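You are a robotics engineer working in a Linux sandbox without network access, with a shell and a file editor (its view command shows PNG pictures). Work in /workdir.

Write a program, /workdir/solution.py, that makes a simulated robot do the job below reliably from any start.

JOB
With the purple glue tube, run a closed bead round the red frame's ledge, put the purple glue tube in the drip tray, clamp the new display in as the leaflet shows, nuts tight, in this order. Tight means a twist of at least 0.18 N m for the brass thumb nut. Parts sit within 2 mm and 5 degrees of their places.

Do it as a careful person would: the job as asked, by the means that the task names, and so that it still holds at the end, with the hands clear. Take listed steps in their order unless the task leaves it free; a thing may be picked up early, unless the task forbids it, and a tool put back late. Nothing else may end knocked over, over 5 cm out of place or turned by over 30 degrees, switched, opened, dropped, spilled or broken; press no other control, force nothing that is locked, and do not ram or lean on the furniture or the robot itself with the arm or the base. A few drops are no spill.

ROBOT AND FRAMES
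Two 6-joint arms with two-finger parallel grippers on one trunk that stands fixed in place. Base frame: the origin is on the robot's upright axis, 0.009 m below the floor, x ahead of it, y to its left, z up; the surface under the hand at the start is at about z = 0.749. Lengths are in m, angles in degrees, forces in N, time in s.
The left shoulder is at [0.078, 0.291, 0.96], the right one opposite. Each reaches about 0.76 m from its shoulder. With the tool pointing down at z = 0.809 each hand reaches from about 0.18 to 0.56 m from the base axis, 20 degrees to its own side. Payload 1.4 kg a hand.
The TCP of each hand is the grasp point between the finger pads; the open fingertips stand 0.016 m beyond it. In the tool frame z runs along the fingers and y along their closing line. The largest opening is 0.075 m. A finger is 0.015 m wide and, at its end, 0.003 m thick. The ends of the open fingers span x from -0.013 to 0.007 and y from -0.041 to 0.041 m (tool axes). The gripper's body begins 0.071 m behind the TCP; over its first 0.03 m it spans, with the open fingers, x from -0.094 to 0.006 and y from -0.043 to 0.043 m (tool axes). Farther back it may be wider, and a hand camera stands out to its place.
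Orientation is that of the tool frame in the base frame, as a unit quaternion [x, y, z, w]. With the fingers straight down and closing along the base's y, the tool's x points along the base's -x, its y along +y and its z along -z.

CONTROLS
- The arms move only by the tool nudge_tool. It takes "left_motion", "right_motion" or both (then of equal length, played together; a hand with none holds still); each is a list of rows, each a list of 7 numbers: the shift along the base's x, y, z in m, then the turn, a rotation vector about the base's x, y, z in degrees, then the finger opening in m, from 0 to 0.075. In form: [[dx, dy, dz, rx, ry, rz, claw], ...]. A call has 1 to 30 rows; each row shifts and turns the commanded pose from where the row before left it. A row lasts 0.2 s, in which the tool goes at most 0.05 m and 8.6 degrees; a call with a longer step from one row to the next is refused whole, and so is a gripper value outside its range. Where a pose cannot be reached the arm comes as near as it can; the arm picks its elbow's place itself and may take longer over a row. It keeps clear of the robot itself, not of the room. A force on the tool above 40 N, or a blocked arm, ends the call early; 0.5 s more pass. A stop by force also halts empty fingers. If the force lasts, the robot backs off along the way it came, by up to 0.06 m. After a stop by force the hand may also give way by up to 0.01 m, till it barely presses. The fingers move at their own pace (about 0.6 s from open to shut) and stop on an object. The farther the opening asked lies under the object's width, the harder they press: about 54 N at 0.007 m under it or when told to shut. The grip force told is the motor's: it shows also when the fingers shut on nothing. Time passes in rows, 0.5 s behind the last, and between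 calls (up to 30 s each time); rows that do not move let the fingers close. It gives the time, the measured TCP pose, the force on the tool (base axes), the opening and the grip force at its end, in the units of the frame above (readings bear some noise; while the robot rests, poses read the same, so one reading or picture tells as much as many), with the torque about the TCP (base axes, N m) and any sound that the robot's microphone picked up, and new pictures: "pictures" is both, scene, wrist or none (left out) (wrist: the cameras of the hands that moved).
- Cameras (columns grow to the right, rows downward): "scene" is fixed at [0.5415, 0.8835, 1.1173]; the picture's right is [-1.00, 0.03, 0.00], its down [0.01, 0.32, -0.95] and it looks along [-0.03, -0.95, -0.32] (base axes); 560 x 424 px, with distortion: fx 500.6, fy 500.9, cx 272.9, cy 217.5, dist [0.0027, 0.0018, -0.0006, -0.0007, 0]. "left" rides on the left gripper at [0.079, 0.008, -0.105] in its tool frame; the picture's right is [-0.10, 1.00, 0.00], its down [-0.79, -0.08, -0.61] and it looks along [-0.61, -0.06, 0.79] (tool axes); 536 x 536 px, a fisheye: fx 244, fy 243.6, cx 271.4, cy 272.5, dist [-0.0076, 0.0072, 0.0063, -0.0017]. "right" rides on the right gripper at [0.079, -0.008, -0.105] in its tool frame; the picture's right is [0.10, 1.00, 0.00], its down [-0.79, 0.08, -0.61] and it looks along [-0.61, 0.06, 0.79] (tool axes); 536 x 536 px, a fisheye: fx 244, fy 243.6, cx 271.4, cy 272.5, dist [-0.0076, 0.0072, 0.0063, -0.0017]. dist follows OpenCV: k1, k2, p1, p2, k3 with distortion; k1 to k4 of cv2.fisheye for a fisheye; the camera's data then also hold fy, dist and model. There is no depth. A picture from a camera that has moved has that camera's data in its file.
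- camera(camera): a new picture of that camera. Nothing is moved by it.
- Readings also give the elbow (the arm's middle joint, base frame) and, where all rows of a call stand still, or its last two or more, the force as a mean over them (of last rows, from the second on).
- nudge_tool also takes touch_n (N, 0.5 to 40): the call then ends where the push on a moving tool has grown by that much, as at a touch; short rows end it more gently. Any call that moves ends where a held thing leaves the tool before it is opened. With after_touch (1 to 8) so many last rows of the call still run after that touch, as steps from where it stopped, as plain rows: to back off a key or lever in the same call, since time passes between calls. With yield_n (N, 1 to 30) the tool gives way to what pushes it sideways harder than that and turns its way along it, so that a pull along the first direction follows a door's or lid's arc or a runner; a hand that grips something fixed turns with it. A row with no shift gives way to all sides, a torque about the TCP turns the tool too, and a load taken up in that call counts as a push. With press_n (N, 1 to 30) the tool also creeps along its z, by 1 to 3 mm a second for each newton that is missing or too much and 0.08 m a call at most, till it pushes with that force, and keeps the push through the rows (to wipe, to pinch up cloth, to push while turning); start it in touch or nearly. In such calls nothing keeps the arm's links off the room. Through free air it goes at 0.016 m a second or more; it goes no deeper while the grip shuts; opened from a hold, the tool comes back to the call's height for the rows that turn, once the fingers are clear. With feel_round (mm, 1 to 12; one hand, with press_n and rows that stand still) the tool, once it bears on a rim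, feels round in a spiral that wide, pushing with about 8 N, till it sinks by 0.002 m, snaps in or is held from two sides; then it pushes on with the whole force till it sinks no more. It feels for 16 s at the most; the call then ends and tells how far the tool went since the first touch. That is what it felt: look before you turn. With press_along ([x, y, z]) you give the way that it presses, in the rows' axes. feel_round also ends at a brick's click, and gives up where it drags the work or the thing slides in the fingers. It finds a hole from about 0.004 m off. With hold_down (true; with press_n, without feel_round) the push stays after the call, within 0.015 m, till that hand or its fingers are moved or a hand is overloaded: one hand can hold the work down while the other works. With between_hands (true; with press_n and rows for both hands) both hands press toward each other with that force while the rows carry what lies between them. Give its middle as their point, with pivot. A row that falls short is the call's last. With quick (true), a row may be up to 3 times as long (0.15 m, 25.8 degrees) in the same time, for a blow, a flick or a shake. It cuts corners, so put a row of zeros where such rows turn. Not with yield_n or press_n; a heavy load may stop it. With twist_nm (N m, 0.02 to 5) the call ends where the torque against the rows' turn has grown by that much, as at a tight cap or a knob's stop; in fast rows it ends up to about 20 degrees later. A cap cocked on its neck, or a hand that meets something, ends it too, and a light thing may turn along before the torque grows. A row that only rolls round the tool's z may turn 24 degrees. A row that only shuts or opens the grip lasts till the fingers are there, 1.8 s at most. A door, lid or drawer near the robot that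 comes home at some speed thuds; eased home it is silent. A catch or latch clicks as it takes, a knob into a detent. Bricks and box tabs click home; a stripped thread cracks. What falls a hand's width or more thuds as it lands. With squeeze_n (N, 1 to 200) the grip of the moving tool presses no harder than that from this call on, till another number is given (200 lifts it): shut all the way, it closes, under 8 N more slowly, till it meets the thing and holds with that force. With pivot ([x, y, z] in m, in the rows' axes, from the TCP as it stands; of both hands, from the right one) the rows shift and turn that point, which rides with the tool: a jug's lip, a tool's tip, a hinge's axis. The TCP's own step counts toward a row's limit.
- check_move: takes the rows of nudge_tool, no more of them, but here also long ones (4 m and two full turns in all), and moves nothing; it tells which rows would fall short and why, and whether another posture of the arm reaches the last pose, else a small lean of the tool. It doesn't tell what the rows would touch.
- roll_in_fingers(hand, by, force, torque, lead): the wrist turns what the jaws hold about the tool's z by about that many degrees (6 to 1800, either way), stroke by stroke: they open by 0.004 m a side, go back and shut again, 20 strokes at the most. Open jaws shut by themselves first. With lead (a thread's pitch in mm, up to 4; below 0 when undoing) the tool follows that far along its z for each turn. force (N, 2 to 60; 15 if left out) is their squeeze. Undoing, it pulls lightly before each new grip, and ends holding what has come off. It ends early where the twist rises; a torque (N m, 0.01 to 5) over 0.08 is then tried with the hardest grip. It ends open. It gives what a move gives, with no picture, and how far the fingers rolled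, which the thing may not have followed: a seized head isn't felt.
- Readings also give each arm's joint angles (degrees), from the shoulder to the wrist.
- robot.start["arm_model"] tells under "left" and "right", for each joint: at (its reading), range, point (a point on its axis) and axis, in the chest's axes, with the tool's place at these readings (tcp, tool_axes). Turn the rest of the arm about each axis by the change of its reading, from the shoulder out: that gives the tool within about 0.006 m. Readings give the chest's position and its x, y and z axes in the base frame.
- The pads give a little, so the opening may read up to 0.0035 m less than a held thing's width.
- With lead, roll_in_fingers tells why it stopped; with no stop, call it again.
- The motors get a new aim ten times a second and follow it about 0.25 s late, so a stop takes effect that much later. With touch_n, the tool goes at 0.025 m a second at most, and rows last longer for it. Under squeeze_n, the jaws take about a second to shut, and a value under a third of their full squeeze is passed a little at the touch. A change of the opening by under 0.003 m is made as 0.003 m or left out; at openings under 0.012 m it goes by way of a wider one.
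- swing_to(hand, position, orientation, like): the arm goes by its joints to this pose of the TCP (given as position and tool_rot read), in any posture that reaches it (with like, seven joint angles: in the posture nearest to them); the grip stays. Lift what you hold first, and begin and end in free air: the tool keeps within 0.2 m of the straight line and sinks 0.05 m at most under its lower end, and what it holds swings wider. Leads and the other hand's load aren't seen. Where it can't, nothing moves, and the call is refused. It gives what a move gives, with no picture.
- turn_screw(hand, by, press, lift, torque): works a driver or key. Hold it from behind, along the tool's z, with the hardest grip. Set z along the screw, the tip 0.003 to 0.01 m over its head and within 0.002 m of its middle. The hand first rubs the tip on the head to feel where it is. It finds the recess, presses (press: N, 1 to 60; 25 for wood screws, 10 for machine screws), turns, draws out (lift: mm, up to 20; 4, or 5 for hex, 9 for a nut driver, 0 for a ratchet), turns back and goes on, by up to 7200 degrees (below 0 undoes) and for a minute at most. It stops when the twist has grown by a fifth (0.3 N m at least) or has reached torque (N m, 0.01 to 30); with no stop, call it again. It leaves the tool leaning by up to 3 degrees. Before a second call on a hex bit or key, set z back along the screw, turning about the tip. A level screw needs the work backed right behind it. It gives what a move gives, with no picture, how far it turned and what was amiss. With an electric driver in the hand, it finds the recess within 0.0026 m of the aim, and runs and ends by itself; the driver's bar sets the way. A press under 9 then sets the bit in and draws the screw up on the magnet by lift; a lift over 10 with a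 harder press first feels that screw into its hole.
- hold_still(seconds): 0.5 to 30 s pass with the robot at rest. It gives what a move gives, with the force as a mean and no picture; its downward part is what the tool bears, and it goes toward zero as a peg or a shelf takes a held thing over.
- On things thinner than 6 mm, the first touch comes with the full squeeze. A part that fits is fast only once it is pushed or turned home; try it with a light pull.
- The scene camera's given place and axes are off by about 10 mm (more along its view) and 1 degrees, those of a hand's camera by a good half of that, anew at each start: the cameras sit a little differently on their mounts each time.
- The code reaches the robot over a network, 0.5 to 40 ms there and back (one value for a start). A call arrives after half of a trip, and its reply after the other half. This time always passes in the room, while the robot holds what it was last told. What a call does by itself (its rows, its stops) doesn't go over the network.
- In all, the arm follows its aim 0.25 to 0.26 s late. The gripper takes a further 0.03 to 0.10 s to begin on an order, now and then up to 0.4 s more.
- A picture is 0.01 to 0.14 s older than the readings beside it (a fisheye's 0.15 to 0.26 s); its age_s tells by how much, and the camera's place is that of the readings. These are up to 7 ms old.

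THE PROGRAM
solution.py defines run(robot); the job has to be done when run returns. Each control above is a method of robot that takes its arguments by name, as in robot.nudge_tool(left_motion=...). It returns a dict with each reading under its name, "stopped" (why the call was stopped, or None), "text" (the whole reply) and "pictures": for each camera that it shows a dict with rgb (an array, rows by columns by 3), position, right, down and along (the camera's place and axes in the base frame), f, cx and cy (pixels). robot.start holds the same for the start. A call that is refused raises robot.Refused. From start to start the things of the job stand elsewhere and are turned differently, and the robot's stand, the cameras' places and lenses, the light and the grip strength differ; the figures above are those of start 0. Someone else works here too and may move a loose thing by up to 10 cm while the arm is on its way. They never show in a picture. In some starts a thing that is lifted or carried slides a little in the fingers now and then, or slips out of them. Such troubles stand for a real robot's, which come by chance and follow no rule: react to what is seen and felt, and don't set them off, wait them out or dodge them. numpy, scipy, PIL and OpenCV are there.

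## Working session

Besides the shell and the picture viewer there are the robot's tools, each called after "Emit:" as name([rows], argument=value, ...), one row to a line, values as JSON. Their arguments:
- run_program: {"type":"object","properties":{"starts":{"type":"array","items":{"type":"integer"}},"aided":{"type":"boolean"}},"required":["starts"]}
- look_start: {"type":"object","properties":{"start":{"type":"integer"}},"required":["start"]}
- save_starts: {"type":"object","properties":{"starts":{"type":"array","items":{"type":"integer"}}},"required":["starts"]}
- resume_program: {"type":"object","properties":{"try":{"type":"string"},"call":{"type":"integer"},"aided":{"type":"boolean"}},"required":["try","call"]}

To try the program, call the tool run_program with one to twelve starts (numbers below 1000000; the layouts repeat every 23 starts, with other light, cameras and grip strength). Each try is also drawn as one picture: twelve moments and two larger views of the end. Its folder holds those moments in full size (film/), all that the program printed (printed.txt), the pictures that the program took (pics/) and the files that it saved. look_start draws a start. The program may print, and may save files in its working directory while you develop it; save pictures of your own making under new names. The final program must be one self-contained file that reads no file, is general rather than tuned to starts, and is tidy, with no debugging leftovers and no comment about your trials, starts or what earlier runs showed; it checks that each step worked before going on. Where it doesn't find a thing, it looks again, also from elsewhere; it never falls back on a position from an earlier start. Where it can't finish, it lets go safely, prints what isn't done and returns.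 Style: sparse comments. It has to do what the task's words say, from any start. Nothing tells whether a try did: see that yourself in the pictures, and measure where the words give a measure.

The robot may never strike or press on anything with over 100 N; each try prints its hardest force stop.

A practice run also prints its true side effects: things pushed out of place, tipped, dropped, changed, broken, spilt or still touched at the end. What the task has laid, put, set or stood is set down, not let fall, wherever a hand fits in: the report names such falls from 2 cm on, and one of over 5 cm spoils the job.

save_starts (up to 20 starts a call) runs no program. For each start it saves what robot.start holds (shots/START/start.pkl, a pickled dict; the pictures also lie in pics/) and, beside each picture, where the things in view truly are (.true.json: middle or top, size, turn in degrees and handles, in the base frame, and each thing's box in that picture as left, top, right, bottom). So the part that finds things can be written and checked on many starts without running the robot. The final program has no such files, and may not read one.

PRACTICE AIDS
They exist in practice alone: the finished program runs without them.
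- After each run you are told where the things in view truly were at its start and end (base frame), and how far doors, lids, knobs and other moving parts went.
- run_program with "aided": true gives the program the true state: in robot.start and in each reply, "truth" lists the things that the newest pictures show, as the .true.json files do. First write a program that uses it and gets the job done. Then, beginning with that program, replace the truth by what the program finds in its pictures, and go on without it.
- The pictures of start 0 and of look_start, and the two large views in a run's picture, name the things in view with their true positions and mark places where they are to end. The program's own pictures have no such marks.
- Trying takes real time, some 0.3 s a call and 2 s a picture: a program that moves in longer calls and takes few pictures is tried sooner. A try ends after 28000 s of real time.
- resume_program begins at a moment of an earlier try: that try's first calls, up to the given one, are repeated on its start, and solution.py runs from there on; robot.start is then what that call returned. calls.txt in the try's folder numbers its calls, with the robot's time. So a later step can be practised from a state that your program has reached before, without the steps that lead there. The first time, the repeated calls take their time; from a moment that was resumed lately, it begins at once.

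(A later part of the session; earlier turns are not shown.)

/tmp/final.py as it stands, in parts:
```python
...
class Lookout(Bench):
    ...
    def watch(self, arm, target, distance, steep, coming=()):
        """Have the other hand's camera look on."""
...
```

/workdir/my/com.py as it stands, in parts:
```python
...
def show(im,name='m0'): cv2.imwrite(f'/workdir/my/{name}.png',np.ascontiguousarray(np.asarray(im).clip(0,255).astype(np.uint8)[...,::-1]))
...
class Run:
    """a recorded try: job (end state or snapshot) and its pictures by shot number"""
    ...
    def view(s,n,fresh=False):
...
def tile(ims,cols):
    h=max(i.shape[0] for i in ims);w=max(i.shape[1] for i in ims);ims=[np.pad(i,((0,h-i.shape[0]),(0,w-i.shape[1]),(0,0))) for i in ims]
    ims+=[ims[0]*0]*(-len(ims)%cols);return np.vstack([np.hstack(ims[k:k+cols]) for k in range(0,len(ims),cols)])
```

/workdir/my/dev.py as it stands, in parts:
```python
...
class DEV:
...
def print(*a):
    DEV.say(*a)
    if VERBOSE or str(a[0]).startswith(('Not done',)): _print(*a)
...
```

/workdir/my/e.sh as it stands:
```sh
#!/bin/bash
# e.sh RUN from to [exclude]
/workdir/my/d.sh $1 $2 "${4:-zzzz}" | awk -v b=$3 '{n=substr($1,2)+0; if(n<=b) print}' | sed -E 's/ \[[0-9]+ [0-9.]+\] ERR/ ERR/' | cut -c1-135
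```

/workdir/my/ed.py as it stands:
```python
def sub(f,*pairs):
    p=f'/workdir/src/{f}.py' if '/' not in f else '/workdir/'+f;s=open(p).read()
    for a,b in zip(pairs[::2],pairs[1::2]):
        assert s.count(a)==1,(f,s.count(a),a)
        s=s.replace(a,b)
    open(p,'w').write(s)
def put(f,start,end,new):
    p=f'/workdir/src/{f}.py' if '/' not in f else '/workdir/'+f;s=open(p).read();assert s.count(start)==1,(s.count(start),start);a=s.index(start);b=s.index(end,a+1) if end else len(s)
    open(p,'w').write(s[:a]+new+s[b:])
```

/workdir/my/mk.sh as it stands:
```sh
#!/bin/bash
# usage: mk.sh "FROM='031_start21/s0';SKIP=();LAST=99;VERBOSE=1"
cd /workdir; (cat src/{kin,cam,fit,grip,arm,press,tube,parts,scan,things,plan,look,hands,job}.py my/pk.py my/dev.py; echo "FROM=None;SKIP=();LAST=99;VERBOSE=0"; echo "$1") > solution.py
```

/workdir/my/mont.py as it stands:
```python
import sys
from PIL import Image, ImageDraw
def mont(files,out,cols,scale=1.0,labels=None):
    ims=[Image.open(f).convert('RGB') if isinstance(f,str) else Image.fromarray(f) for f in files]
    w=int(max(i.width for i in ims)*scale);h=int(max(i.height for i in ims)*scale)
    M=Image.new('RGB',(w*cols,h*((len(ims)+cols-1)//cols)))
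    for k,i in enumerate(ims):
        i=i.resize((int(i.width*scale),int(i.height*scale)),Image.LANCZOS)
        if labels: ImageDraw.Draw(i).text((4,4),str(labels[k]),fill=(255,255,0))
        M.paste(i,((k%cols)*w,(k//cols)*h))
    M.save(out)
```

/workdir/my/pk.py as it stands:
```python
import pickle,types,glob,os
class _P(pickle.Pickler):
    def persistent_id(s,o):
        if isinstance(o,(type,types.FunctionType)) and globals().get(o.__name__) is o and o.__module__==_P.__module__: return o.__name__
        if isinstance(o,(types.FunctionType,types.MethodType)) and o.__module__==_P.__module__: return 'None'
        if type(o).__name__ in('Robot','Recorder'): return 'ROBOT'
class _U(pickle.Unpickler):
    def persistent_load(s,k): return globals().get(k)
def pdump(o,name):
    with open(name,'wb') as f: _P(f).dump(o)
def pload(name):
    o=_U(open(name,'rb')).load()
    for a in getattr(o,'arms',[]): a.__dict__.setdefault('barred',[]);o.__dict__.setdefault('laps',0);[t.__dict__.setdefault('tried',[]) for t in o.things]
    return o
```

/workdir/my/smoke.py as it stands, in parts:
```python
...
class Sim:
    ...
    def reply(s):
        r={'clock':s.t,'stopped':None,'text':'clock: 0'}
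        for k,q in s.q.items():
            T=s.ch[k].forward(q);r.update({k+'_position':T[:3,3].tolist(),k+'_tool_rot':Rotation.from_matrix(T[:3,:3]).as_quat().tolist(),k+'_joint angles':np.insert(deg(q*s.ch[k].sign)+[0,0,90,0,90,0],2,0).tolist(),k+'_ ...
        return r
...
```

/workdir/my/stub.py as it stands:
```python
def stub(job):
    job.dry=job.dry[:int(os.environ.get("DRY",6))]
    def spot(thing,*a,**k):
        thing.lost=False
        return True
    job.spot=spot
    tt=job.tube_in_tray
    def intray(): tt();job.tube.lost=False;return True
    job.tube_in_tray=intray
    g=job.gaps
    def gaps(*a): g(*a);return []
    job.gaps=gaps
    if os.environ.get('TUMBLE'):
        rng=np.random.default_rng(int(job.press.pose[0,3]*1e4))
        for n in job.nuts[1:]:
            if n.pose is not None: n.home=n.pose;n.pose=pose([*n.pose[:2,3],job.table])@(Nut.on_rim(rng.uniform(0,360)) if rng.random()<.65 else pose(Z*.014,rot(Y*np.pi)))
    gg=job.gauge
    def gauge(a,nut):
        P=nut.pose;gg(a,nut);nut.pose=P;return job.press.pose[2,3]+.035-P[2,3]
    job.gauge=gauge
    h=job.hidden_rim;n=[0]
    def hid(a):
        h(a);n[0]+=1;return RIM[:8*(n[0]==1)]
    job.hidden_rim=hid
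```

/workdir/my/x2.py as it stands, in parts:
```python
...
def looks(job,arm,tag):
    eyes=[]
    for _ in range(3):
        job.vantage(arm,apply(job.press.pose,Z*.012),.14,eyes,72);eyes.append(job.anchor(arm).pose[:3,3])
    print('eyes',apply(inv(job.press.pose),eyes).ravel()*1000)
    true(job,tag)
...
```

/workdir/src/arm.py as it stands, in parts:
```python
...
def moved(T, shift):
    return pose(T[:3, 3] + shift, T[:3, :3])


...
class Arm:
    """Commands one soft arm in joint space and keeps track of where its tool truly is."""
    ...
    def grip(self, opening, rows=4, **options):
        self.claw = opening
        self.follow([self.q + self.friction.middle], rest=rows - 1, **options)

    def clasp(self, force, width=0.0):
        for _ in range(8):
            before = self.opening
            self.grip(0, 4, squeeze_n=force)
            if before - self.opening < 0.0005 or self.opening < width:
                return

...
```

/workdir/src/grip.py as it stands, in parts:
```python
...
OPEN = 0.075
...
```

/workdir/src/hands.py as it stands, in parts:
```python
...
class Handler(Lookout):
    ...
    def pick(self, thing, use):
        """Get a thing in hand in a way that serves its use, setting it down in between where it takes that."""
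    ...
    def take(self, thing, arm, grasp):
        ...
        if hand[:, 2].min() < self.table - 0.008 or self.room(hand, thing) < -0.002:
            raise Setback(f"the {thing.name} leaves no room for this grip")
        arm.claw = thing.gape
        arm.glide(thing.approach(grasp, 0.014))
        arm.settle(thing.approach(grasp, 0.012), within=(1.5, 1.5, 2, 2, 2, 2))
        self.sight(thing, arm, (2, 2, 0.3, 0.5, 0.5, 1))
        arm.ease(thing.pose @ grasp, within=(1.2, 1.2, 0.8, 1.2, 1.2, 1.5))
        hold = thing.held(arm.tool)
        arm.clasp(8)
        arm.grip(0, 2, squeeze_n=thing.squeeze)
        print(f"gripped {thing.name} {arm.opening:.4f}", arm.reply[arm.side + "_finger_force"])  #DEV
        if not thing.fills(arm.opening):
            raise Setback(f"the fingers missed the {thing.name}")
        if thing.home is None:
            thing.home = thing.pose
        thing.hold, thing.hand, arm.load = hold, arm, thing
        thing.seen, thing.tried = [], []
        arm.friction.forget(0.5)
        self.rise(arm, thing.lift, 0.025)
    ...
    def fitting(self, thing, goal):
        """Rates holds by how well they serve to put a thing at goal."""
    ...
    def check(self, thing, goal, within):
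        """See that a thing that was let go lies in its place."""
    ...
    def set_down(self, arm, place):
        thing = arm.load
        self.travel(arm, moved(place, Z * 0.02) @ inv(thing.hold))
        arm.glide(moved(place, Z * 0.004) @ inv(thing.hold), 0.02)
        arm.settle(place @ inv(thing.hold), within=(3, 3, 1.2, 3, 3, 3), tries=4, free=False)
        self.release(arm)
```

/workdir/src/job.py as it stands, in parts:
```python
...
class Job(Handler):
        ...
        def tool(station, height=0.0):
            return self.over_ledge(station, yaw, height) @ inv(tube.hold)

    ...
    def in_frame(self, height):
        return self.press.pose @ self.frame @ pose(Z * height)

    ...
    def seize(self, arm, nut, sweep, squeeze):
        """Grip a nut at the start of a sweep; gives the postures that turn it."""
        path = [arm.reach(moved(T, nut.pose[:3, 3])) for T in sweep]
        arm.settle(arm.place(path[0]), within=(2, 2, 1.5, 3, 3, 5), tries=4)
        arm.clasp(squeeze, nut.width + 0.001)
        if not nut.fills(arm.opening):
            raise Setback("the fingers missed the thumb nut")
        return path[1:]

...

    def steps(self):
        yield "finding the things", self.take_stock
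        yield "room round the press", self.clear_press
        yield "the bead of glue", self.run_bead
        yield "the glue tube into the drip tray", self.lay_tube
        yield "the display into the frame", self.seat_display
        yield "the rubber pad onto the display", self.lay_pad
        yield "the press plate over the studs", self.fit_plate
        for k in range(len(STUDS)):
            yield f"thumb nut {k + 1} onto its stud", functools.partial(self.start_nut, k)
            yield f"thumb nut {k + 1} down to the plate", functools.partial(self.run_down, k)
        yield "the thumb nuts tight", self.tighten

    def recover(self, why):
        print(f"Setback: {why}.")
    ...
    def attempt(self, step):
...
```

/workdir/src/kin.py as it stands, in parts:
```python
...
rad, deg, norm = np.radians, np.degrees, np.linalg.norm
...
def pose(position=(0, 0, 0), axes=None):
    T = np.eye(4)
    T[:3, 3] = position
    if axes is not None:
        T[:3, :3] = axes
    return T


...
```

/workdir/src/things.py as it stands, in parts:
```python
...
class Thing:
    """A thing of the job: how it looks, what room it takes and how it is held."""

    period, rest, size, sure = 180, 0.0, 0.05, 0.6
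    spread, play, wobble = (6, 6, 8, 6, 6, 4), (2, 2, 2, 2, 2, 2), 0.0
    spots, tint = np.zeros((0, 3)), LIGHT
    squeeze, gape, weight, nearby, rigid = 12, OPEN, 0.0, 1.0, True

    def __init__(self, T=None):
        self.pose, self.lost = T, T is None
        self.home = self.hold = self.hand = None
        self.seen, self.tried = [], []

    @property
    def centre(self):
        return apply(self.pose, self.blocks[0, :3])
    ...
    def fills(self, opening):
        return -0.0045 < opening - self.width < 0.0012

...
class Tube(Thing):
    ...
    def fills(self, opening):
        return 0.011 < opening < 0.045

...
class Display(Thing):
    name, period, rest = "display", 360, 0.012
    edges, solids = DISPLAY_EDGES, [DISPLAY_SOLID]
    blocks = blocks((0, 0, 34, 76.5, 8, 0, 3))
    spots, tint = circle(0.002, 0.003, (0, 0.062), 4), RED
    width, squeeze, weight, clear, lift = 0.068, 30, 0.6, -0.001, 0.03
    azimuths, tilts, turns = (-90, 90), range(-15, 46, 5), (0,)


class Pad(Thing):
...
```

```bash
cd /workdir && python - <<'E'
import sys; sys.path.insert(0,'my')
from ed import *
sub('arm','''    def clasp(self, force, width=0.0):
        for _ in range(8):
            before = self.opening
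            self.grip(0, 4, squeeze_n=force)
            if before - self.opening < 0.0005 or self.opening < width:
''','''    def clasp(self, opening, force, enough=0.0):
        for _ in range(8):
            before = self.opening
            self.grip(opening, 4, squeeze_n=force)
            if before - self.opening < 0.0005 or self.opening < enough:
''')
sub('job','arm.clasp(squeeze, nut.width + 0.001)','arm.clasp(0, squeeze, nut.width + 0.001)')
sub('hands','''        arm.clasp(8)
        arm.grip(0, 2, squeeze_n=thing.squeeze)
''','''        arm.clasp(thing.trial, 8)
        print(f"clasped {arm.opening:.4f}", arm.reply[arm.side + "_finger_force"])  #DEV
        if thing.fills(arm.opening):
            arm.grip(0, 2, squeeze_n=thing.squeeze)
''')
sub('things','''    squeeze, gape, weight, nearby, rigid = 12, OPEN, 0.0, 1.0, True
''','''    squeeze, gape, narrowest, weight, nearby, rigid = 12, OPEN, 0.0, 0.0, 1.0, True
''','''    width, squeeze, weight, clear, lift = 0.068, 30, 0.6, -0.001, 0.03
''','''    width, squeeze, weight, clear, lift = 0.068, 30, 0.6, -0.001, 0.03
    # Shutting all the way with a finger on its edge would flip it over.
    narrowest = 0.061
''')
sub('hands','thing.trial','thing.narrowest')
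E
cat > /tmp/exp.py <<'E'
def EXP(job):
    job.attempt(job.take_stock)
    ease=Arm.ease;off=[0]
    def shifted_ease(self,T,*a,**k):
        o=off[0];off[0]=0
        return ease(self,T@pose(Y*o),*a,**k)
    Arm.ease=shifted_ease
    d=job.display
    for o in (.0065,-.0065,.01):
        off[0]=o;print('OFFSET',o)
        ok=job.attempt(lambda:job.pick(d,job.fitting(d,job.in_frame(.01))))
        if not ok: break
        job.attempt(lambda:job.set_down(d.hand,d.home))
E
my/mk.sh "$(cat /tmp/exp.py)"; my/e.sh 054_start118 316 324; my/e.sh 054_start133 379 385
```

```text
[316] anchor left 606 0.66 [0.2 -0.2 1.]
[316] measure8 nut 184 0.84 d [0.1 -0 -0.1 -0.1 -0 -0.] at [49.6 65.7 30.3 0 -0.5 45.9] ERR [-0.9 0.2 1.3]
[316] thread [-0.4 -0.3 -7.2]
[317] anchor left 637 0.69 [-0.3 0.3 -1.6]
[318] anchor right 747 0.80 [-0 -0 -0.]
[318] refit nut 137 0.79 d [0 -0.4 1 -0.9 -3.9 0.] at [50 65.6 30 -2.5 -3.2 45.] ERR [-1 0.2 1.]
[318] check nut [-0.3 -0.3 1 0 0 0.1]
[318] == step 7 nut 1 onto its stud 1766.4 cpu 160
[318] strokes left 20 30.0
[319] anchor left 337 0.70 [-0.8 0.8 -1.2]
[319] gauge nut 77 0.80 d [-0.2 0.5 0.2 0 -0 -48.5] at [49.9 66.1 30.3 0 -0 -3.4] ERR [-0.6 0.6 1.3]
[320] anchor left 336 0.69 [0.2 0 0.7]
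[320] gauge nut 104 0.90 d [-0.2 0.1 -0 -0 0 0.] at [49.8 66.1 30.2 -0 0 -3.4] ERR [-0.7 0.7 1.2]
[320] stroke 0 8 9
[320] STRAY left 872 [10.1 6.7 1.8 7.4]
[320] STRAY left 873 [10.1 6.7 1.8 7.4 8.4]
[320] Setback: the fingers missed the nut.
[321] anchor left 323 0.70 [0.1 0.9 0.7]
[321] gauge nut 73 0.76 d [-0 0 -0.1 0 -0 0.] at [50 66 29.8 0 -0 -3.4] ERR [-0.5 0.6 0.8]
[322] anchor left 335 0.71 [0.7 0.6 0.1]
[322] gauge nut 106 0.92 d [-0.1 0 0.1 0 0 0.] at [49.9 66 29.8 0 0 -3.4] ERR [-0.6 0.6 0.8]
[322] stroke 0 10 8
[322] stroke 0 10 10
[322] STRAY left 897 [9.3 2.8 7.1]
[322] stroke 0 6 11
[322] stroke 0 12 11
[322] stroke 0 14 13
[322] stroke 0 5 7
[322] stroke 0 10 12
[322] stroke 0 10 11
[322] stroke 0 5 12
[322] stroke 0 9 11
[322] stroke 0 9 12
[323] anchor left 321 0.67 [0.1 0.4 -0.5]
[323] gauge nut 112 0.97 d [-0.2 0.3 0 -0 0 0.] at [49.8 66.3 25.5 -0 0 -3.4] ERR [-0.6 0.8 0.5]
[323] == step 8 nut 1 down to the plate 2002.0 cpu 163
[323] choose nut right cost 0.6 q [2 33 29 17 -18 59.] tilt 20 b 0.0 u 0.1 s 0
[379] anchor left 665 0.70 [-0 0 -0.]
[380] anchor right 535 0.62 [-0.8 -0.5 -0.4]
[380] refit nut 124 0.65 d [0.4 -0.6 0.7 -1.5 -4 0.] at [50.5 -66.6 29.7 -4.1 -2.4 90.] ERR [-0.2 -0.3 -0.4]
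[380] check nut [-0.6 -0.5 0.7 0 0 -0.]
[380] == step 11 nut 3 onto its stud 2607.8 cpu 227
[380] strokes right 29 10.0
[381] anchor right 481 0.70 [1.7 0 -3.3]
[381] gauge nut 61 0.64 d [-0.8 0.5 -0.8 0 -0 -82.8] at [49.7 -66.2 28.9 0 -0 7.2] ERR [-0.5 -0.1 -1.1]
[382] anchor right 406 0.73 [-1.8 0.3 1.7]
[382] gauge nut 68 0.71 d [-0.4 -0.1 0.4 -0 -0 -0.] at [49.6 -66.2 29.3 -0 -0 7.2] ERR [-0.6 -0.1 -0.7]
[382] stroke 2 7 9
[382] STRAY right 607 [3.9 3.1 4 7.5]
[382] stroke 2 7 6
[382] stroke 2 9 10
[382] stroke 2 8 9
[382] stroke 2 4 7
[382] STRAY right 644 [8.1 2.4 7.5]
[382] stroke 2 9 5
[382] STRAY right 654 [6.5 7.3 14.7]
[382] STRAY right 655 [6.5 7.3 14.7 13.5]
[382] STRAY right 656 [6.5 7.3 14.7 13.5 11.6]
[382] Setback: the fingers missed the nut.
[383] anchor right 480 0.71 [0.6 0.4 -1.6]
[383] gauge nut 67 0.71 d [-0.3 -0.3 0.7 0 -0 -0.] at [49.8 -66.3 26.4 0 -0 7.2] ERR [-0.4 -0.2 -0.6]
[384] anchor right 423 0.75 [-0.3 0.4 1.]
[384] gauge nut 65 0.67 d [-0.4 -0.1 -0 -0 -0 -0.] at [49.6 -66.2 26.4 -0 -0 7.2] ERR [-0.6 -0 -0.6]
[384] stroke 2 5 10
[384] stroke 2 6 8
[385] anchor right 412 0.71 [-0.3 2.7 0.]
[385] gauge nut 64 0.66 d [-0.3 -0.3 0.1 0 -0 -0.] at [49.7 -66.3 25.3 0 -0 7.2] ERR [-0.4 -0.2 -0.7]
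[385] == step 12 nut 3 down to the plate 2818.7 cpu 230
[385] choose nut left cost 0.3 q [-56 57 -19 53 1 80.] tilt 0 b 0.0 u 0.1 s 0
```

Emit:
run_program(starts=[130,123], aided=true)

```text
start 130: the program ran to its end; ended at 348 s after 230 calls; force stops 0; side effects: none; picture: runs/055_start130/film.png
truly, at the start (base frame, m): purple glue tube middle [0.664, -0.058, 0.831], turned -34.0 degrees; red frame middle [0.481, -0.043, 0.758], turned 174.0 degrees; drip top [0.66, 0.13, 0.746], turned -94.0 degrees; new display middle [0.41, 0.207, 0.756], turned 166.0 degrees; rubber press pad middle [0.512, 0.181, 0.759], turned -104.0 degrees; clear press plate middle [0.686, -0.264, 0.768], turned -14.0 degrees; brass thumb nut middle [0.424, -0.351, 0.755], turned -111.0 degrees; brass thumb nut middle [0.564, -0.048, 0.749], turned -176.0 degrees; brass thumb nut middle [0.4, 0.012, 0.749], turned -127.0 degrees; brass thumb nut middle [0.306, -0.297, 0.749], turned -114.0 degrees; display rest middle [0.458, 0.195, 0.749], turned -104.0 degrees; clamp rest middle [0.536, -0.289, 0.749], turned -92.0 degrees; glue stand middle [0.664, -0.058, 0.773], turned -124.0 degrees
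truly, at the end (base frame, m): purple glue tube middle [0.664, -0.058, 0.831], turned -34.0 degrees; red frame middle [0.481, -0.043, 0.758], turned 174.0 degrees; drip top [0.66, 0.13, 0.746], turned -94.0 degrees; new display middle [0.404, 0.21, 0.756], turned 166.0 degrees; rubber press pad middle [0.517, 0.18, 0.759], turned -104.0 degrees; clear press plate middle [0.686, -0.264, 0.768], turned -14.0 degrees; brass thumb nut middle [0.424, -0.351, 0.755], turned -111.0 degrees; brass thumb nut middle [0.564, -0.048, 0.749], turned -176.0 degrees; brass thumb nut middle [0.4, 0.012, 0.749], turned -127.0 degrees; brass thumb nut middle [0.306, -0.297, 0.749], turned -114.0 degrees; display rest middle [0.464, 0.193, 0.749], turned -104.0 degrees; drip tray middle [0.66, 0.13, 0.751], turned -94.0 degrees; blue port board middle [0.592, 0.478, 0.758], turned -96.0 degrees; glue stand middle [0.664, -0.058, 0.773], turned -124.0 degrees; spares rest middle [0.596, 0.523, 0.749], turned -96.0 degrees; green-striped battery middle [0.605, 0.57, 0.757], turned -96.0 degrees
 pics 33 cpu 23

start 123: the program ran to its end; ended at 338 s after 234 calls; force stops 0; side effects: none; picture: runs/055_start123/film.png
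truly, at the start (base frame, m): purple glue tube middle [0.709, 0.163, 0.822], turned -28.0 degrees; red frame middle [0.528, 0.149, 0.748], turned -177.0 degrees; drip top [0.698, 0.374, 0.736], turned -83.0 degrees; new display middle [0.449, 0.401, 0.746], turned 175.0 degrees; rubber press pad middle [0.553, 0.391, 0.749], turned -95.0 degrees; clear press plate middle [0.685, -0.05, 0.758], turned -176.0 degrees; brass thumb nut middle [0.384, 0.22, 0.739], turned -153.0 degrees; brass thumb nut middle [0.54, -0.134, 0.745], turned -44.0 degrees; brass thumb nut middle [0.453, 0.055, 0.739], turned -116.0 degrees; brass thumb nut middle [0.524, -0.243, 0.739], turned 36.0 degrees; cleaning caddy middle [0.466, -0.4, 0.749], turned -87.0 degrees; display rest middle [0.499, 0.396, 0.739], turned -95.0 degrees; yellow lens brush middle [0.576, -0.394, 0.785], turned -87.0 degrees; teal mister middle [0.582, -0.313, 0.787], turned -87.0 degrees; orange squeegee middle [0.59, -0.468, 0.763], turned -67.0 degrees; red dust blower middle [0.685, -0.378, 0.791], turned -87.0 degrees
truly, at the end (base frame, m): purple glue tube middle [0.709, 0.163, 0.822], turned -28.0 degrees; red frame middle [0.528, 0.149, 0.748], turned -177.0 degrees; drip top [0.698, 0.374, 0.736], turned -83.0 degrees; new display middle [0.453, 0.401, 0.746], turned 175.0 degrees; rubber press pad middle [0.547, 0.391, 0.749], turned -95.0 degrees; clear press plate middle [0.685, -0.05, 0.758], turned -176.0 degrees; brass thumb nut middle [0.384, 0.22, 0.739], turned -153.0 degrees; brass thumb nut middle [0.54, -0.134, 0.745], turned -44.0 degrees; brass thumb nut middle [0.453, 0.055, 0.739], turned -116.0 degrees; brass thumb nut middle [0.524, -0.243, 0.739], turned 36.0 degrees;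 display rest middle [0.492, 0.396, 0.739], turned -95.0 degrees; drip tray middle [0.698, 0.374, 0.741], turned -83.0 degrees; cleaning caddy middle [0.466, -0.4, 0.749], turned -87.0 degrees; yellow lens brush middle [0.576, -0.394, 0.785], turned -87.0 degrees; orange squeegee middle [0.59, -0.468, 0.763], turned -67.0 degrees; teal mister middle [0.582, -0.313, 0.787], turned -87.0 degrees
 pics 36 cpu 23
```

```bash
cd /workdir && for s in 130 123; do grep -E "OFFSET|clasped|gripped|Setback|choose|refit|>>" runs/055_start$s/detail.txt | cut -c1-150 | sed -E 's/ +/ /g; s/col.*//'; done
```

```text
[18] OFFSET 0.0065
[18] choose display left cost 2.4 q [ -9. 36. 17. 40. -28. 96.] tilt 29 b 0.0 u 1.2 s 0
[19] refit display 156 0.99 True d [ 0.5 1.4 -1. -2. 0.2 -0.5] at [-96.6 240.7 -1.7 -0.5 0.5 -8.4] 
[20] refit display 155 0.91 True d [-0.5 0.1 0.2 0.2 -0.8 0. ] at [-97.1 240.8 -1.5 -0.2 -0.3 -8.4] 
[21] refit display 154 0.91 True d [ 0.7 -0.1 0.2 -0. -0.3 0. ] at [-96.4 240.8 -1.3 -0.1 -0.5 -8.4] 
[21] clasped 0.0623 0.3
[21] gripped display 0.0623 0.3
[21] Setback: the fingers missed the display.
[21] choose display right cost 2.9 q [ 52. 67. -36. 23. 14. -14.] tilt 40 b 0.0 u 1.0 s 0
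[22] refit display 164 0.98 True d [-4.2 0.8 0.8 0.1 0.5 -0.5] at [-100.6 241.2 -0.4 -0.1 -0. -8.9] 
[23] refit display 155 0.91 True d [-2.1 2.8 1.2 0. 0.4 0.5] at [-103. 243.8 0.7 -0.2 0.3 -8.4] 
[24] refit display 133 0.78 True d [-0.1 0.8 0.3 0.1 0. -0.1] at [-103.2 244.6 1. -0.1 0.3 -8.5] 
[24] clasped 0.0673 7.4
[24] gripped display 0.0668 26.7
[24] OFFSET -0.0065
[24] choose display left cost 2.4 q [ -7. 35. 19. 40. -28. 98.] tilt 29 b 0.0 u 1.2 s 0
[25] refit display 158 0.99 True d [-2.1 -3.7 -2.8 -1.4 1.1 -0.1] at [-104.3 241.4 -1.2 -0.6 0.8 -8.7] 
[26] refit display 154 0.91 True d [-0.6 0.1 -0. 0.3 -1. 0.1] at [-104.9 241.5 -1.3 -0.2 -0.1 -8.6] 
[27] refit display 148 0.87 True d [ 1. -0. -0.2 -0. -0.4 0. ] at [-103.9 241.6 -1.5 -0.1 -0.5 -8.6] 
[27] clasped 0.0673 6.7
[27] gripped display 0.0668 25.8
[27] OFFSET 0.01
[27] choose display left cost 2.5 q [ -7. 36. 18. 41. -29. 98.] tilt 30 b 0.0 u 1.2 s 0
[28] refit display 168 0.99 True d [-1.8 -1.3 -6.2 -0.8 1.2 -0.2] at [-98.8 243.1 -2.6 -1. 0.9 -8.6] 
[29] refit display 154 0.91 True d [ 2.1 0.2 1. 0.6 -1.4 -0.2] at [-96.7 243.5 -1.5 -0.2 -0.5 -8.8] 
[30] refit display 154 0.91 True d [-0.5 0.7 0.8 -0. -0.1 0.1] at [-97.3 244.1 -0.7 -0.2 -0.6 -8.8] 
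[30] clasped 0.0603 0.8
[30] gripped display 0.0603 0.8
[30] Setback: the fingers missed the display.
[30] choose display right cost 2.9 q [ 52. 68. -37. 24. 13. -13.] tilt 40 b 0.0 u 1.0 s 0
[31] refit display 167 0.98 True d [-1.4 -0.4 0.6 0.3 0.6 0.1] at [-98.6 243.6 -0.2 0. 0. -8.7] 
[32] refit display 147 0.86 True d [-2. 3.1 0.9 -0.2 0.3 0.4] at [-100.8 246.6 0.7 -0.2 0.4 -8.2] 
[33] refit display 130 0.76 True d [ 0.2 0.8 0.3 0.2 -0. -0. ] at [-100.7 247.4 1. -0. 0.3 -8.3] 
[33] clasped 0.0673 7.0
[33] gripped display 0.0668 25.8
[18] OFFSET 0.0065
[18] choose display left cost 1.6 q [ 22. 55. -12. 56. -8. -56.] tilt 8 b 0.0 u 0.8 s 0
[19] refit display 170 1.00 True d [ 0.3 -0.3 1.9 -1.9 -0.4 -0.6] at [-63.5 255.1 -1.5 0.2 -0.3 -8.4] 
[20] refit display 170 1.00 True d [-1.8 1.5 1.4 0.3 0.2 0.2] at [-65.3 256.4 -0.1 0.4 -0.1 -8.2] 
[21] refit display 164 0.96 True d [ 0.3 -0.1 0.1 0. -0. -0. ] at [-65. 256.4 0.1 0.4 -0.1 -8.2] 
[21] clasped 0.0624 0.2
[21] gripped display 0.0624 0.2
[21] Setback: the fingers missed the display.
[21] choose display left cost 4.3 q [ 12. 47. 1. 51. -10. 114.] tilt 10 b 0.0 u 1.9 s 0
[22] refit display 148 0.98 True d [ 4.7 0.1 -0.6 -0.2 0.3 0.4] at [-60.4 256.8 -0.5 0.2 0.2 -7.8] 
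[23] refit display 164 0.96 True d [-1.4 -1.8 -0.1 -0.2 -0.2 -0. ] at [-61.7 254.9 -0.6 0.1 0. -7.8] 
[24] refit display 163 0.96 True d [ 0.7 0.6 0.3 0.1 -0.1 0.1] at [-61. 255.5 -0.4 0.2 -0. -7.8] 
[24] clasped 0.0675 5.3
[24] gripped display 0.0667 25.2
[24] OFFSET -0.0065
[24] choose display left cost 1.6 q [ 22. 56. -14. 58. -9. -55.] tilt 10 b 0.0 u 0.8 s 0
[25] refit display 169 0.99 True d [-0.2 -0.3 0.4 0.3 -0.5 0.1] at [-62.4 255.1 -0.1 0.5 -0.2 -7.7] 
[26] refit display 170 1.00 True d [-0.4 1.3 -0.1 0.1 0.2 0.1] at [-62.9 256.4 -0.1 0.5 -0. -7.7] 
[27] refit display 163 0.96 True d [ 0.8 0.1 0.2 0. -0.2 -0. ] at [-62.1 256.5 0. 0.6 -0.2 -7.7] 
[27] clasped 0.0601 0.5
[27] gripped display 0.0601 0.5
[27] Setback: the fingers missed the display.
[27] choose display left cost 4.1 q [ 12. 47. -0. 51. -10. 114.] tilt 9 b 0.0 u 1.9 s 0
[28] refit display 150 0.99 True d [-1.2 -0.5 -0.6 -0.5 0.4 -0.5] at [-63.2 255.9 -0.5 -0. 0.2 -8.2] 
[29] refit display 164 0.96 True d [-1.2 -1.4 -0. 0.2 -0.1 0.2] at [-64.3 254.5 -0.6 0.2 0.1 -8. ] 
[30] refit display 164 0.96 True d [ 0.2 0.4 0.1 -0.1 -0.1 -0. ] at [-64.1 254.9 -0.4 0.1 -0.1 -8. ] 
[30] clasped 0.0675 7.7
[30] gripped display 0.0667 26.0
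[30] OFFSET 0.01
[30] choose display left cost 1.6 q [ 22. 56. -13. 57. -10. -55.] tilt 10 b 0.0 u 0.8 s 0
[31] refit display 168 0.99 True d [-0.5 -0.3 -0.2 0.3 0.1 0.2] at [-61.9 255. -0.3 0.5 -0.4 -7.6] 
[32] refit display 170 1.00 True d [-0.4 1.5 0. 0. 0.3 0.1] at [-62.5 256.4 -0.3 0.5 -0.1 -7.5] 
[33] refit display 161 0.95 True d [-0. -0.5 0.1 -0. 0. -0.1] at [-62.5 255.9 -0.2 0.5 -0.1 -7.6] 
[33] clasped 0.0605 0.8
[33] gripped display 0.0605 0.8
[33] Setback: the fingers missed the display.
[33] choose display left cost 4.0 q [ 12. 47. -0. 51. -10. 114.] tilt 10 b 0.0 u 1.9 s 0
[34] refit display 154 1.00 True d [ 2.1 -1.1 -0.6 -0.5 0.3 -0.8] at [-60.3 255. -0.7 -0. 0.1 -8.4] 
[35] refit display 164 0.96 True d [-1.3 -1.4 0.1 0.2 -0.2 0.1] at [-61.5 253.5 -0.6 0.2 0. -8.3] 
[36] refit display 163 0.96 True d [ 0.6 0.2 0.1 -0.2 -0.1 0. ] at [-60.9 253.7 -0.5 -0.1 -0.1 -8.3] 
[36] clasped 0.0675 6.9
[36] gripped display 0.0667 25.9
```

```bash
cd /workdir && sed -i 's/narrowest = 0.061/narrowest = 0.06/' src/things.py && cat my/st.py && python my/st.py 054_start133 right 657 14; python my/st.py 054_start118 left 874 8; for d in runs/054_*; do echo -n "$(basename $d) $(grep -c STRAY $d/detail.txt); "; done
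```

```text
# st.py RUN side lastlog n : pulses before a stray
import sys; sys.path.insert(0,'my')
from com import *
r=Run(sys.argv[1]);a=r.job.arms[sys.argv[2]=='right'];e=int(sys.argv[3]);L=a.log[e-int(sys.argv[4])-1:e];p=None
f=lambda v:' '.join('%5.2f'%x for x in deg(v)[:4])
for l in L:
    if isinstance(l[0],str): print('look',l[4]);p=l[1];continue
    if p is not None: print('want',f(l[4]) if len(l)>4 else len(l[0]),'| went',f(l[3]-p),'| lag',f(l[0][-1]-l[3]),*(['| mid',f(l[5][0]),'| kick',f(l[5][2])] if len(l)>4 else []),'F',np.round(l[2][a.side+'_contact_force']))
    p=l[3]
print(deg(p).round())
want  0.00  0.00 -0.34  0.22 | went  0.00 -0.03 -1.64  0.59 | lag -0.02 -0.38  0.11 -0.08 | mid -0.02 -0.41 -0.82 -0.31 | kick  0.50  1.30  0.73  0.31 F [ 0.  1. -0.]
want  0.00  0.00  0.90 -0.29 | went  0.00  0.01  1.20 -0.90 | lag -0.02 -0.42 -1.53  0.09 | mid -0.02 -0.41 -0.96  0.02 | kick  0.50  1.30  0.54  0.09 F [-2. -1. -1.]
want  0.00  0.00  0.19  0.48 | went  0.00  0.03  0.03  0.39 | lag -0.02 -0.44 -0.49  0.13 | mid -0.02 -0.41 -0.89  0.06 | kick  0.50  1.30  0.64  0.12 F [ 3.  1. -0.]
want 4 | went  0.00 -0.02  0.07  0.31 | lag -0.02 -0.39 -0.97 -0.25 F [3. 1. 0.]
want 5 | went  0.00 -0.20  0.45 -4.36 | lag  0.06 -0.71 -0.45 -1.08 F [5. 1. 0.]
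want 28 | went -2.45  0.09 -0.06  3.15 | lag  0.23 -0.22 -0.93  0.82 F [2. 1. 0.]
want 2 | went -0.01 -0.00 -0.09  0.11 | lag -0.01 -0.41 -0.80 -0.05 F [-3. -0. -1.]
want 30 | went  2.36 -0.51 -1.75  0.96 | lag  0.11  0.81  0.99  0.41 F [-2.  0.  1.]
want 2 | went  0.00  0.03  1.49  0.25 | lag -0.31  0.97  0.27  0.50 F [1. 2. 1.]
want  0.23  0.00  0.88 -0.90 | went  0.17 -0.05 -0.03 -0.69 | lag  0.65 -0.29 -0.25  0.02 | mid  0.01 -0.34 -0.46 -0.35 | kick  0.50  1.30  1.24  0.36 F [-4. -2. -0.]
want  0.00  0.00  0.90 -0.44 | went  0.00 -0.07 -0.86  0.05 | lag  0.01 -0.27  0.90 -0.90 | mid  0.00 -0.15 -0.20 -0.05 | kick  0.50  1.30  0.90  0.40 F [-6. -2.  0.]
want  0.00  0.00  0.90 -0.25 | went  0.00 -0.29  0.61 -0.72 | lag  0.00  0.23 -0.73  0.23 | mid  0.00 -0.15 -0.28  0.51 | kick  0.50  1.30  0.83  0.33 F [-5. -2. -0.]
want  0.00  0.00  0.90 -0.21 | went  0.00 -0.51  1.15 -0.37 | lag  0.00  0.36 -0.93  0.38 | mid  0.00 -0.15 -0.37  0.61 | kick  0.50  1.30  0.76  0.32 F [-4. -2. -0.]
want 4 | went  0.00 -0.01 -0.07  0.85 | lag  0.00 -0.14 -0.29 -0.24 F [-2. -1. -1.]
[  22.   66.  -48.   78.   12. -106.]
want 18 | went  9.54  7.57 -15.03 17.08 | lag  0.73  0.99 -2.45  1.94 F [-8. -0.  1.]
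want 2 | went  0.00  0.06 -0.76  0.59 | lag  0.02 -0.55  0.36 -0.55 F [ 4. -0.  0.]
want 21 | went -10.40  1.07 -4.03  3.90 | lag -0.51  1.44 -1.21  1.08 F [-8.  3.  0.]
want  0.00  0.00  0.90 -0.73 | went  0.00  0.01  0.73 -0.46 | lag  0.03 -0.26 -0.61  0.08 | mid  0.03 -0.25 -0.30 -0.11 | kick  0.50  1.30  1.13  0.49 F [-3.  3. -0.]
want  0.00  0.00  0.90 -0.83 | went  0.00  0.12  1.58 -1.33 | lag  0.03 -0.37 -1.38  0.72 | mid  0.03 -0.25 -0.50  0.18 | kick  0.50  1.30  0.88  0.42 F [-4.  2. -1.]
want  0.00  0.00 -0.28  0.00 | went  0.00 -0.02 -1.38  0.02 | lag  0.03 -0.23  0.38  0.16 | mid  0.03 -0.25 -0.20  0.18 | kick  0.50  1.30  0.44  0.42 F [-2.  0.  0.]
want  0.00  0.00  0.90  0.00 | went  0.00 -0.11 -0.32  0.78 | lag  0.03 -0.14  0.62 -0.60 | mid  0.03 -0.25 -0.01  0.18 | kick  0.50  1.30  0.68  0.42 F [-5.  2.  0.]
want 4 | went  0.00 -0.08 -0.25  0.94 | lag  0.03 -0.18  0.24 -0.76 F [-2.  1. -1.]
[-20.  64. -42.  59.  28. -77.]
054_start117 0; 054_start118 28; 054_start120 6; 054_start123 15; 054_start127 8; 054_start130 0; 054_start131 0; 054_start132 5; 054_start133 9; 054_start134 0; 054_start136 0; 054_start137 1; 
```

```bash
cd /workdir && ls my/*.png | head -30; python - <<'E'
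import sys; sys.path.insert(0,'my')
from com import *
r=Run('054_start131')
ims=[]
for n in sorted(r.looks):
    a,l=r.looks[n];P=l[3]
    ims.append((P[0,2]*2+P[0,3]*4,n))
ns=[n for _,n in sorted(ims)[::-1][:2]];print(ns)
show(tile([cv2.resize(r.view(n).rgb[::-1,::-1][60:400],None,fx=1.3,fy=1.3,interpolation=cv2.INTER_CUBIC) for n in ns],2))
E
```

```text
my/m0.png
my/m1.png
my/w040_start11.png
my/w040_start21.png
my/w041_start0.png
my/w041_start17.png
my/w041_start8.png
[230, 229]
```

View /workdir/my/m0.png

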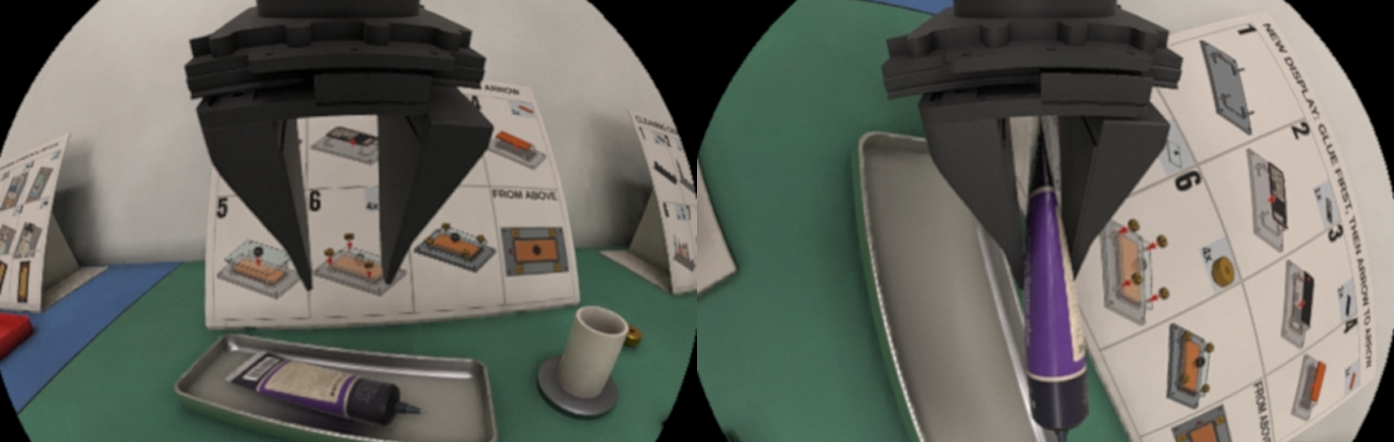

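```bash
cd /workdir && python - <<'E'
import sys; sys.path.insert(0,'my')
from ed import *
sub('job','''    def steps(self):
''','''    def inspect(self):
        """See that neither pad nor plate has shifted while the nuts went on."""
        middle = self.press.centre
        self.watch(min(self.arms, key=lambda arm: norm(arm.tool[:3, 3] - middle)), self.pad.centre, 0.2, 35)
        for thing in (self.pad, self.plate):
            self.check(thing, moved(thing.pose, (middle - thing.centre) * [1, 1, 0]), (2, 2, 3, 3, 3, 3))

    def steps(self):
''','''        yield "the thumb nuts tight", self.tighten
''','''        yield "the thumb nuts tight", self.tighten
        yield "pad and plate in their places at the end", self.inspect
''')
E
cat src/plan.py; my/mk.sh ""; DRY=4 python my/smoke.py 3 2>&1 | tail -3
```

```text
# --------------------------------------------------------- keeping in the clear

def studded(solids, spacing):
    """Points about that far apart on the edges and across the faces of convex solids."""
    points = []
    for solid in solids:
        a, b = solid[ConvexHull(solid).simplices[:, [[0, 1], [1, 2], [2, 0]]].reshape(-1, 2).T]
        points.append(np.linspace(a, b, 25).reshape(-1, 3))
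    points = np.concatenate([*solids, *points])
    return points[np.unique(np.round(points / spacing), axis=0, return_index=True)[1]]


@functools.cache
def hand_points(opening):
    solids = gripper_solids(opening) + [np.r_[np.eye(3), -np.eye(3)] * 0.018 + [0.088, 0, -0.117]]
    fine = studded(solids, 0.005)
    return np.r_[studded(solids, 0.018), fine[fine[:, 2] > -0.036]]


def balls(arm, q):
    """The arm as spheres: rows of centre and radius."""
    (shoulder, elbow, crook, wrist, motor, knuckle), T = arm.chain.links(q)
    hand = apply(T, np.array([[-44, 0, -125], [-44, 0, -75], [-15, 0, -30], [0, 0, 0], [35, 0, -117], [88, 0, -117]]) * MM)
    centres = np.r_[np.linspace(shoulder, elbow, 4), np.linspace(crook, wrist, 4), [motor, knuckle], hand]
    return np.c_[centres, np.array([55, 50, 50, 55, 45, 45, 45, 50, 50, 50, 40, 62, 45, 30, 15, 22]) * MM]


def apart(a, b):
    return (cdist(a[:, :3], b[:, :3]) - a[:, 3:] - b[:, 3]).min()


class Trunk(Thing):
    blocks = blocks((0, 0, 167, 430, 0, 790, 860), (0, 0, 30, 30, 30, 0, 1600), *((62, y, 63, 63, 63, 800, 1000) for y in (300, -300)))

    def clearance(self, arm, q):
        """How far a posture keeps from the trunk, and from postures that proved too near it."""
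        hand = balls(arm, q)[7:]
        return min([self.distance(hand[:, :3], hand[:, 3]), *(0.1 * abs(q - barred).max() for barred in arm.barred)])


def strain(q):
    """Cost of a posture: a stretched elbow is hard to steer finely, and joints need room to their stops."""
    return (max(0, -deg(q[2]) - 25) / 20) ** 2 + 4 * np.exp(-deg(np.minimum(q - Chain.LOW, Chain.HIGH - q)) / 4).sum()


def afresh(target, eyes, steep):
    """Rates lines of sight: unlike those from the given eyes, and about so steep."""
    before = unit(np.reshape(eyes, (-1, 3)) - target)
    return lambda back: 3 * max((before @ back) ** 2, default=0) + ((deg(math.asin(back[2])) - steep) / 20) ** 2 + 20 * max(0, 0.42 - back[2])


class Bench:
    """The two arms, what is known of the things, and safe ways among them."""

    def __init__(self, robot):
        self.arms = [Arm(robot, side) for side in ("left", "right")]
        self.trunk = Trunk(np.eye(4))
        self.press, self.tray, self.stand = Press(), Tray(), Stand()
        self.tube, self.display, self.pad, self.plate = Tube(), Display(), Pad(), Plate()
        self.nuts = [Nut() for _ in STUDS]
        self.things = [self.press, self.stand, self.tube, self.tray, self.display, self.pad, self.plate, *self.nuts]
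        self.table = 0.74
        self.floor = self.table + 0.175
        self.ground, self.posts = None, np.zeros((0, 3))

    def other(self, arm):
        return self.arms[arm is self.arms[0]]

    def room(self, points, *ignored):
        """The least distance from the points to the things on the bench."""
        low, high = points.min(0) - 0.17, points.max(0) + 0.17
        near = [thing for thing in self.things if not thing.lost and thing not in ignored
                and ((low < thing.centre) & (thing.centre < high)).all()]
        return min([0.04, *(thing.distance(points) for thing in near)])

    def cost(self, arm, T, opening, *ignored):
        """How awkward a working pose is; infinite where the hand cannot be."""
        q = arm.solve(T)
        if q is None or (clearance := self.trunk.clearance(arm, q)) < 0.003:
            return np.inf
        points = apply(T, hand_points(opening))
        room = self.room(points, *ignored)
        tips = hand_points(opening)[:, 2] > 0
        if room < 0 or points[tips, 2].min() < self.table - 0.005:
            return np.inf
        room = min(room, points[~tips, 2].min() - self.table)
        crowd = (cdist(self.posts[:, :2], points[points[:, 2] < self.table + 0.13, :2]) < 0.025).any(0).sum()
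        cramp = (0.006 / (abs(room) + 0.002)) ** 2 + max(0, 2.5 - clearance / 0.015) ** 2 + min(3, crowd / 20)
        return strain(q) + cramp if room > 0 else np.inf

    def bulk(self, arm):
        load = [apply(arm.load.hold, studded(arm.load.solids, 0.012))] if arm.load else []
        return np.concatenate([hand_points(round(arm.opening, 2)), *load])

    def leeway(self, arm, q, bulk):
        """Room to spare in a posture: to the things, the table, whatever may stand at its ends, the trunk and the other arm."""
        points, other = apply(arm.place(q), bulk), self.other(arm)
        aside = 0 if self.press.lost else abs(apply(inv(self.press.pose), points)[:, 1])
        fringe = self.table + np.clip(1.8 * (aside - 0.37), 0, 0.12)
        return np.array([self.room(points, arm.load), points[:, 2].min() - self.floor, (points[:, 2] - fringe).min(),
                         self.trunk.clearance(arm, q), apart(balls(arm, q), balls(other, other.q)) - 0.02])

    def route(self, arm, goal):
        """The lowest way to a posture that keeps clear: up, across and down, if need be farther out from the trunk."""
        bulk, ends = self.bulk(arm), [arm.tool, arm.place(goal)]
        wanted = np.array([self.leeway(arm, q, bulk) for q in (arm.q, goal)]) - 0.003
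        best = -np.inf, None

        def raised(T, level, radius):
            rise, inward = max(0, level - T[2, 3]), (arm.chain.foot - T[:3, 3]) * [1, 1, 0]
            T = moved(T, -unit(inward) * max(0, radius - norm(inward)))
            options = (arm.solve(moved(T, rise * (Z + pull * unit(inward)))) for pull in (0, 0.3, 0.6, 1))
            return min((q for q in options if q is not None), default=None,
                       key=lambda q: max(strain(q), 2) + 500 * max(0, 0.02 - self.trunk.clearance(arm, q)))

        levels = min(T[2, 3] for T in ends) + np.array([0, 12, 25, 37, 50, 65, 80, 120, 170, 230]) * MM
        for radius, level in itertools.product((0, 0.3), levels):
            stops = [arm.q, *(raised(T, level, radius) for T in ends if radius or level > T[2, 3] + 0.005), goal]
            if any(q is None for q in stops):
                continue
            path = np.concatenate([np.linspace(a, b, 2 + int(abs(b - a).max() / rad(2.5))) for a, b in zip(stops, stops[1:])])
            places = np.array([arm.place(q)[:3, 3] for q in path])
            needed = np.minimum(0.018, wanted + 0.3 * cdist(places, places[[0, -1]])[..., None]).min(1)
            spare = (([self.leeway(arm, q, bulk) for q in path] - needed) * [1, 1, 0.08, 1, 1]).min()
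            self.why = getattr(self, "why", [])[-9:] + [([self.leeway(arm, q, bulk) for q in path] - needed).min(0) * 1000] if "WHY" in globals() else []  #DEV
            if spare > best[0] + 0.002 or spare >= 0:
                best = spare, stops[1:]
            if spare >= 0:
                break
        return best

    def travel(self, arm, T):
        goal, other = arm.reach(T), self.other(arm)
        spare, stops = self.route(arm, goal)
        if (spare < 0 or apart(balls(arm, goal), balls(other, other.q)) < 0.03) and not other.load and not self.parked(other):
            self.run(other, self.route(other, other.reach(self.berth(other))))
            spare, stops = self.route(arm, goal)
        self.run(arm, (spare, stops))

    def run(self, arm, route):
        spare, stops = route
        spare < 0 and print(f"   route {arm.side} spare {spare * 1000:.0f}", *np.round(self.why))  #DEV
        if spare < -0.012:
            raise Setback(f"no clear way for the {arm.side} arm")
        if arm.calls > 20:
            arm.rejoin()
        arm.local = arm.local * math.exp(-abs(stops[-1] - arm.q).max() / rad(30))
        for q in stops:
            arm.trace([q], speed=0.5 if arm.load else 0.9)
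            if arm.tool[2, 3] < self.table + (0.3 if arm.load else 0.15):
                arm.catch_up(q)

    def berth(self, arm, azimuth=35, radius=0.25, tilt=10):
        azimuth = rad(azimuth) * np.sign(arm.chain.foot[1])
        return pose(arm.chain.foot + rot(Z * azimuth) @ [radius, 0, 0.04], facing(azimuth, rad(tilt)))

    def parked(self, arm):
        return norm(gap(arm.tool, self.berth(arm))[:3]) < 0.04

    def park(self, arm):
        if not self.parked(arm):
            self.travel(arm, self.berth(arm))

    def rise(self, arm, height, speed=0.04):
        """Go straight up, or as straight as the arm's reach allows."""
        inward = unit((arm.chain.foot - arm.tool[:3, 3]) * [1, 1, 0])
        goals = [moved(arm.tool, height * (Z + pull * inward)) for pull in (0, 0.15, 0.4, 1)]
        path = next(([q for q in map(arm.solve, line(arm.tool, T, 0.2 * speed)) if q is not None]
                     for T in goals if arm.solve(T) is not None), None)
        path = path or [arm.q - (JOINTS == 1) * height / 0.45]
        arm.trace(path, free=False)
        arm.catch_up(path[-1])

    def vantage(self, arm, target, shown, distance, dislike, coming=()):
        """Bring a hand's camera to where it has a clear view of the target, from the side least disliked."""
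        other, bulk, options = self.other(arm), self.bulk(arm), []
        lens = arm.lens.without(np.eye(4), gripper_solids(arm.opening if arm.load else arm.claw))
        for turn, tilt in itertools.product(range(-100, 101, 20), range(-32, 81, 16)):
            axes = facing(arm.bearing(target) + rad(turn), rad(tilt))
            for low, aside in [*itertools.product((-2, 13), (0, 24, -24)), (26, 0), (38, 0)]:
                back = -axes @ rot(X * rad(aside)) @ rot(-Y * rad(low)) @ Z
                rating = dislike(back) + abs(aside) / 100
                for scale in (1, 1.2, 1.45, 1.8, 2.3):
                    T = pose(target + back * distance * scale - axes @ arm.mount[:3, 3], axes)
                    q = arm.solve(T)
                    if q is not None:
                        seen = lens.sees(lens.pixel(apply(inv(T), [target, *shown])))
                        effort = strain(q) / 3 + abs(q - arm.q).max() / 4
                        options.append((rating + effort + 2 * scale - 8 * seen.mean() - 8 * seen[0], q, T))
        screen = apply(other.tool, hand_points(round(other.opening, 2)))
        busy = np.concatenate([balls(other, q) for q in (other.q, *coming)])
        for _, q, T in sorted(options, key=first):
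            sight = np.linspace(apply(T, arm.mount[:3, 3]), target, 30)[:-4]
            if (apart(balls(arm, q), busy) > 0.05 and self.leeway(arm, q, bulk).min() > 0.025 and cdist(sight, screen).min() > 0.014
                    and apart(np.c_[sight, np.zeros(len(sight))], balls(other, other.q)[:11]) > 0.01
                    and self.room(sight, self.tube, other.load) > 0.002):
                route = self.route(arm, q)
                if route[0] >= 0:
                    return self.run(arm, route)
        raise Setback(f"the {arm.side} camera finds no place to look from")
3 5 96 126 FAIL 4 the fingers missed the display cpu 6
```

```bash
cd /workdir && grep -n "claw\|opening\|row\[6\]\|r\[6\]" my/smoke.py
```

```text
19:            T=s.ch[k].forward(q);r.update({k+'_position':T[:3,3].tolist(),k+'_tool_rot':Rotation.from_matrix(T[:3,:3]).as_quat().tolist(),k+'_joint angles':np.insert(deg(q*s.ch[k].sign)+[0,0,90,0,90,0],2,0).tolist(),k+'_opening':s.op[k],k+'_finger_force':s.sq*.87,k+'_moment':[0,0,.6*(s.sq>=40 and s.op[k]<.03 and s.turned)],k+'_contact_force':[0,0,0]})
29:                assert norm(r[:3])<=.05 and norm(r[3:6])<=8.6 and 0<=r[6]<=.075,r
```

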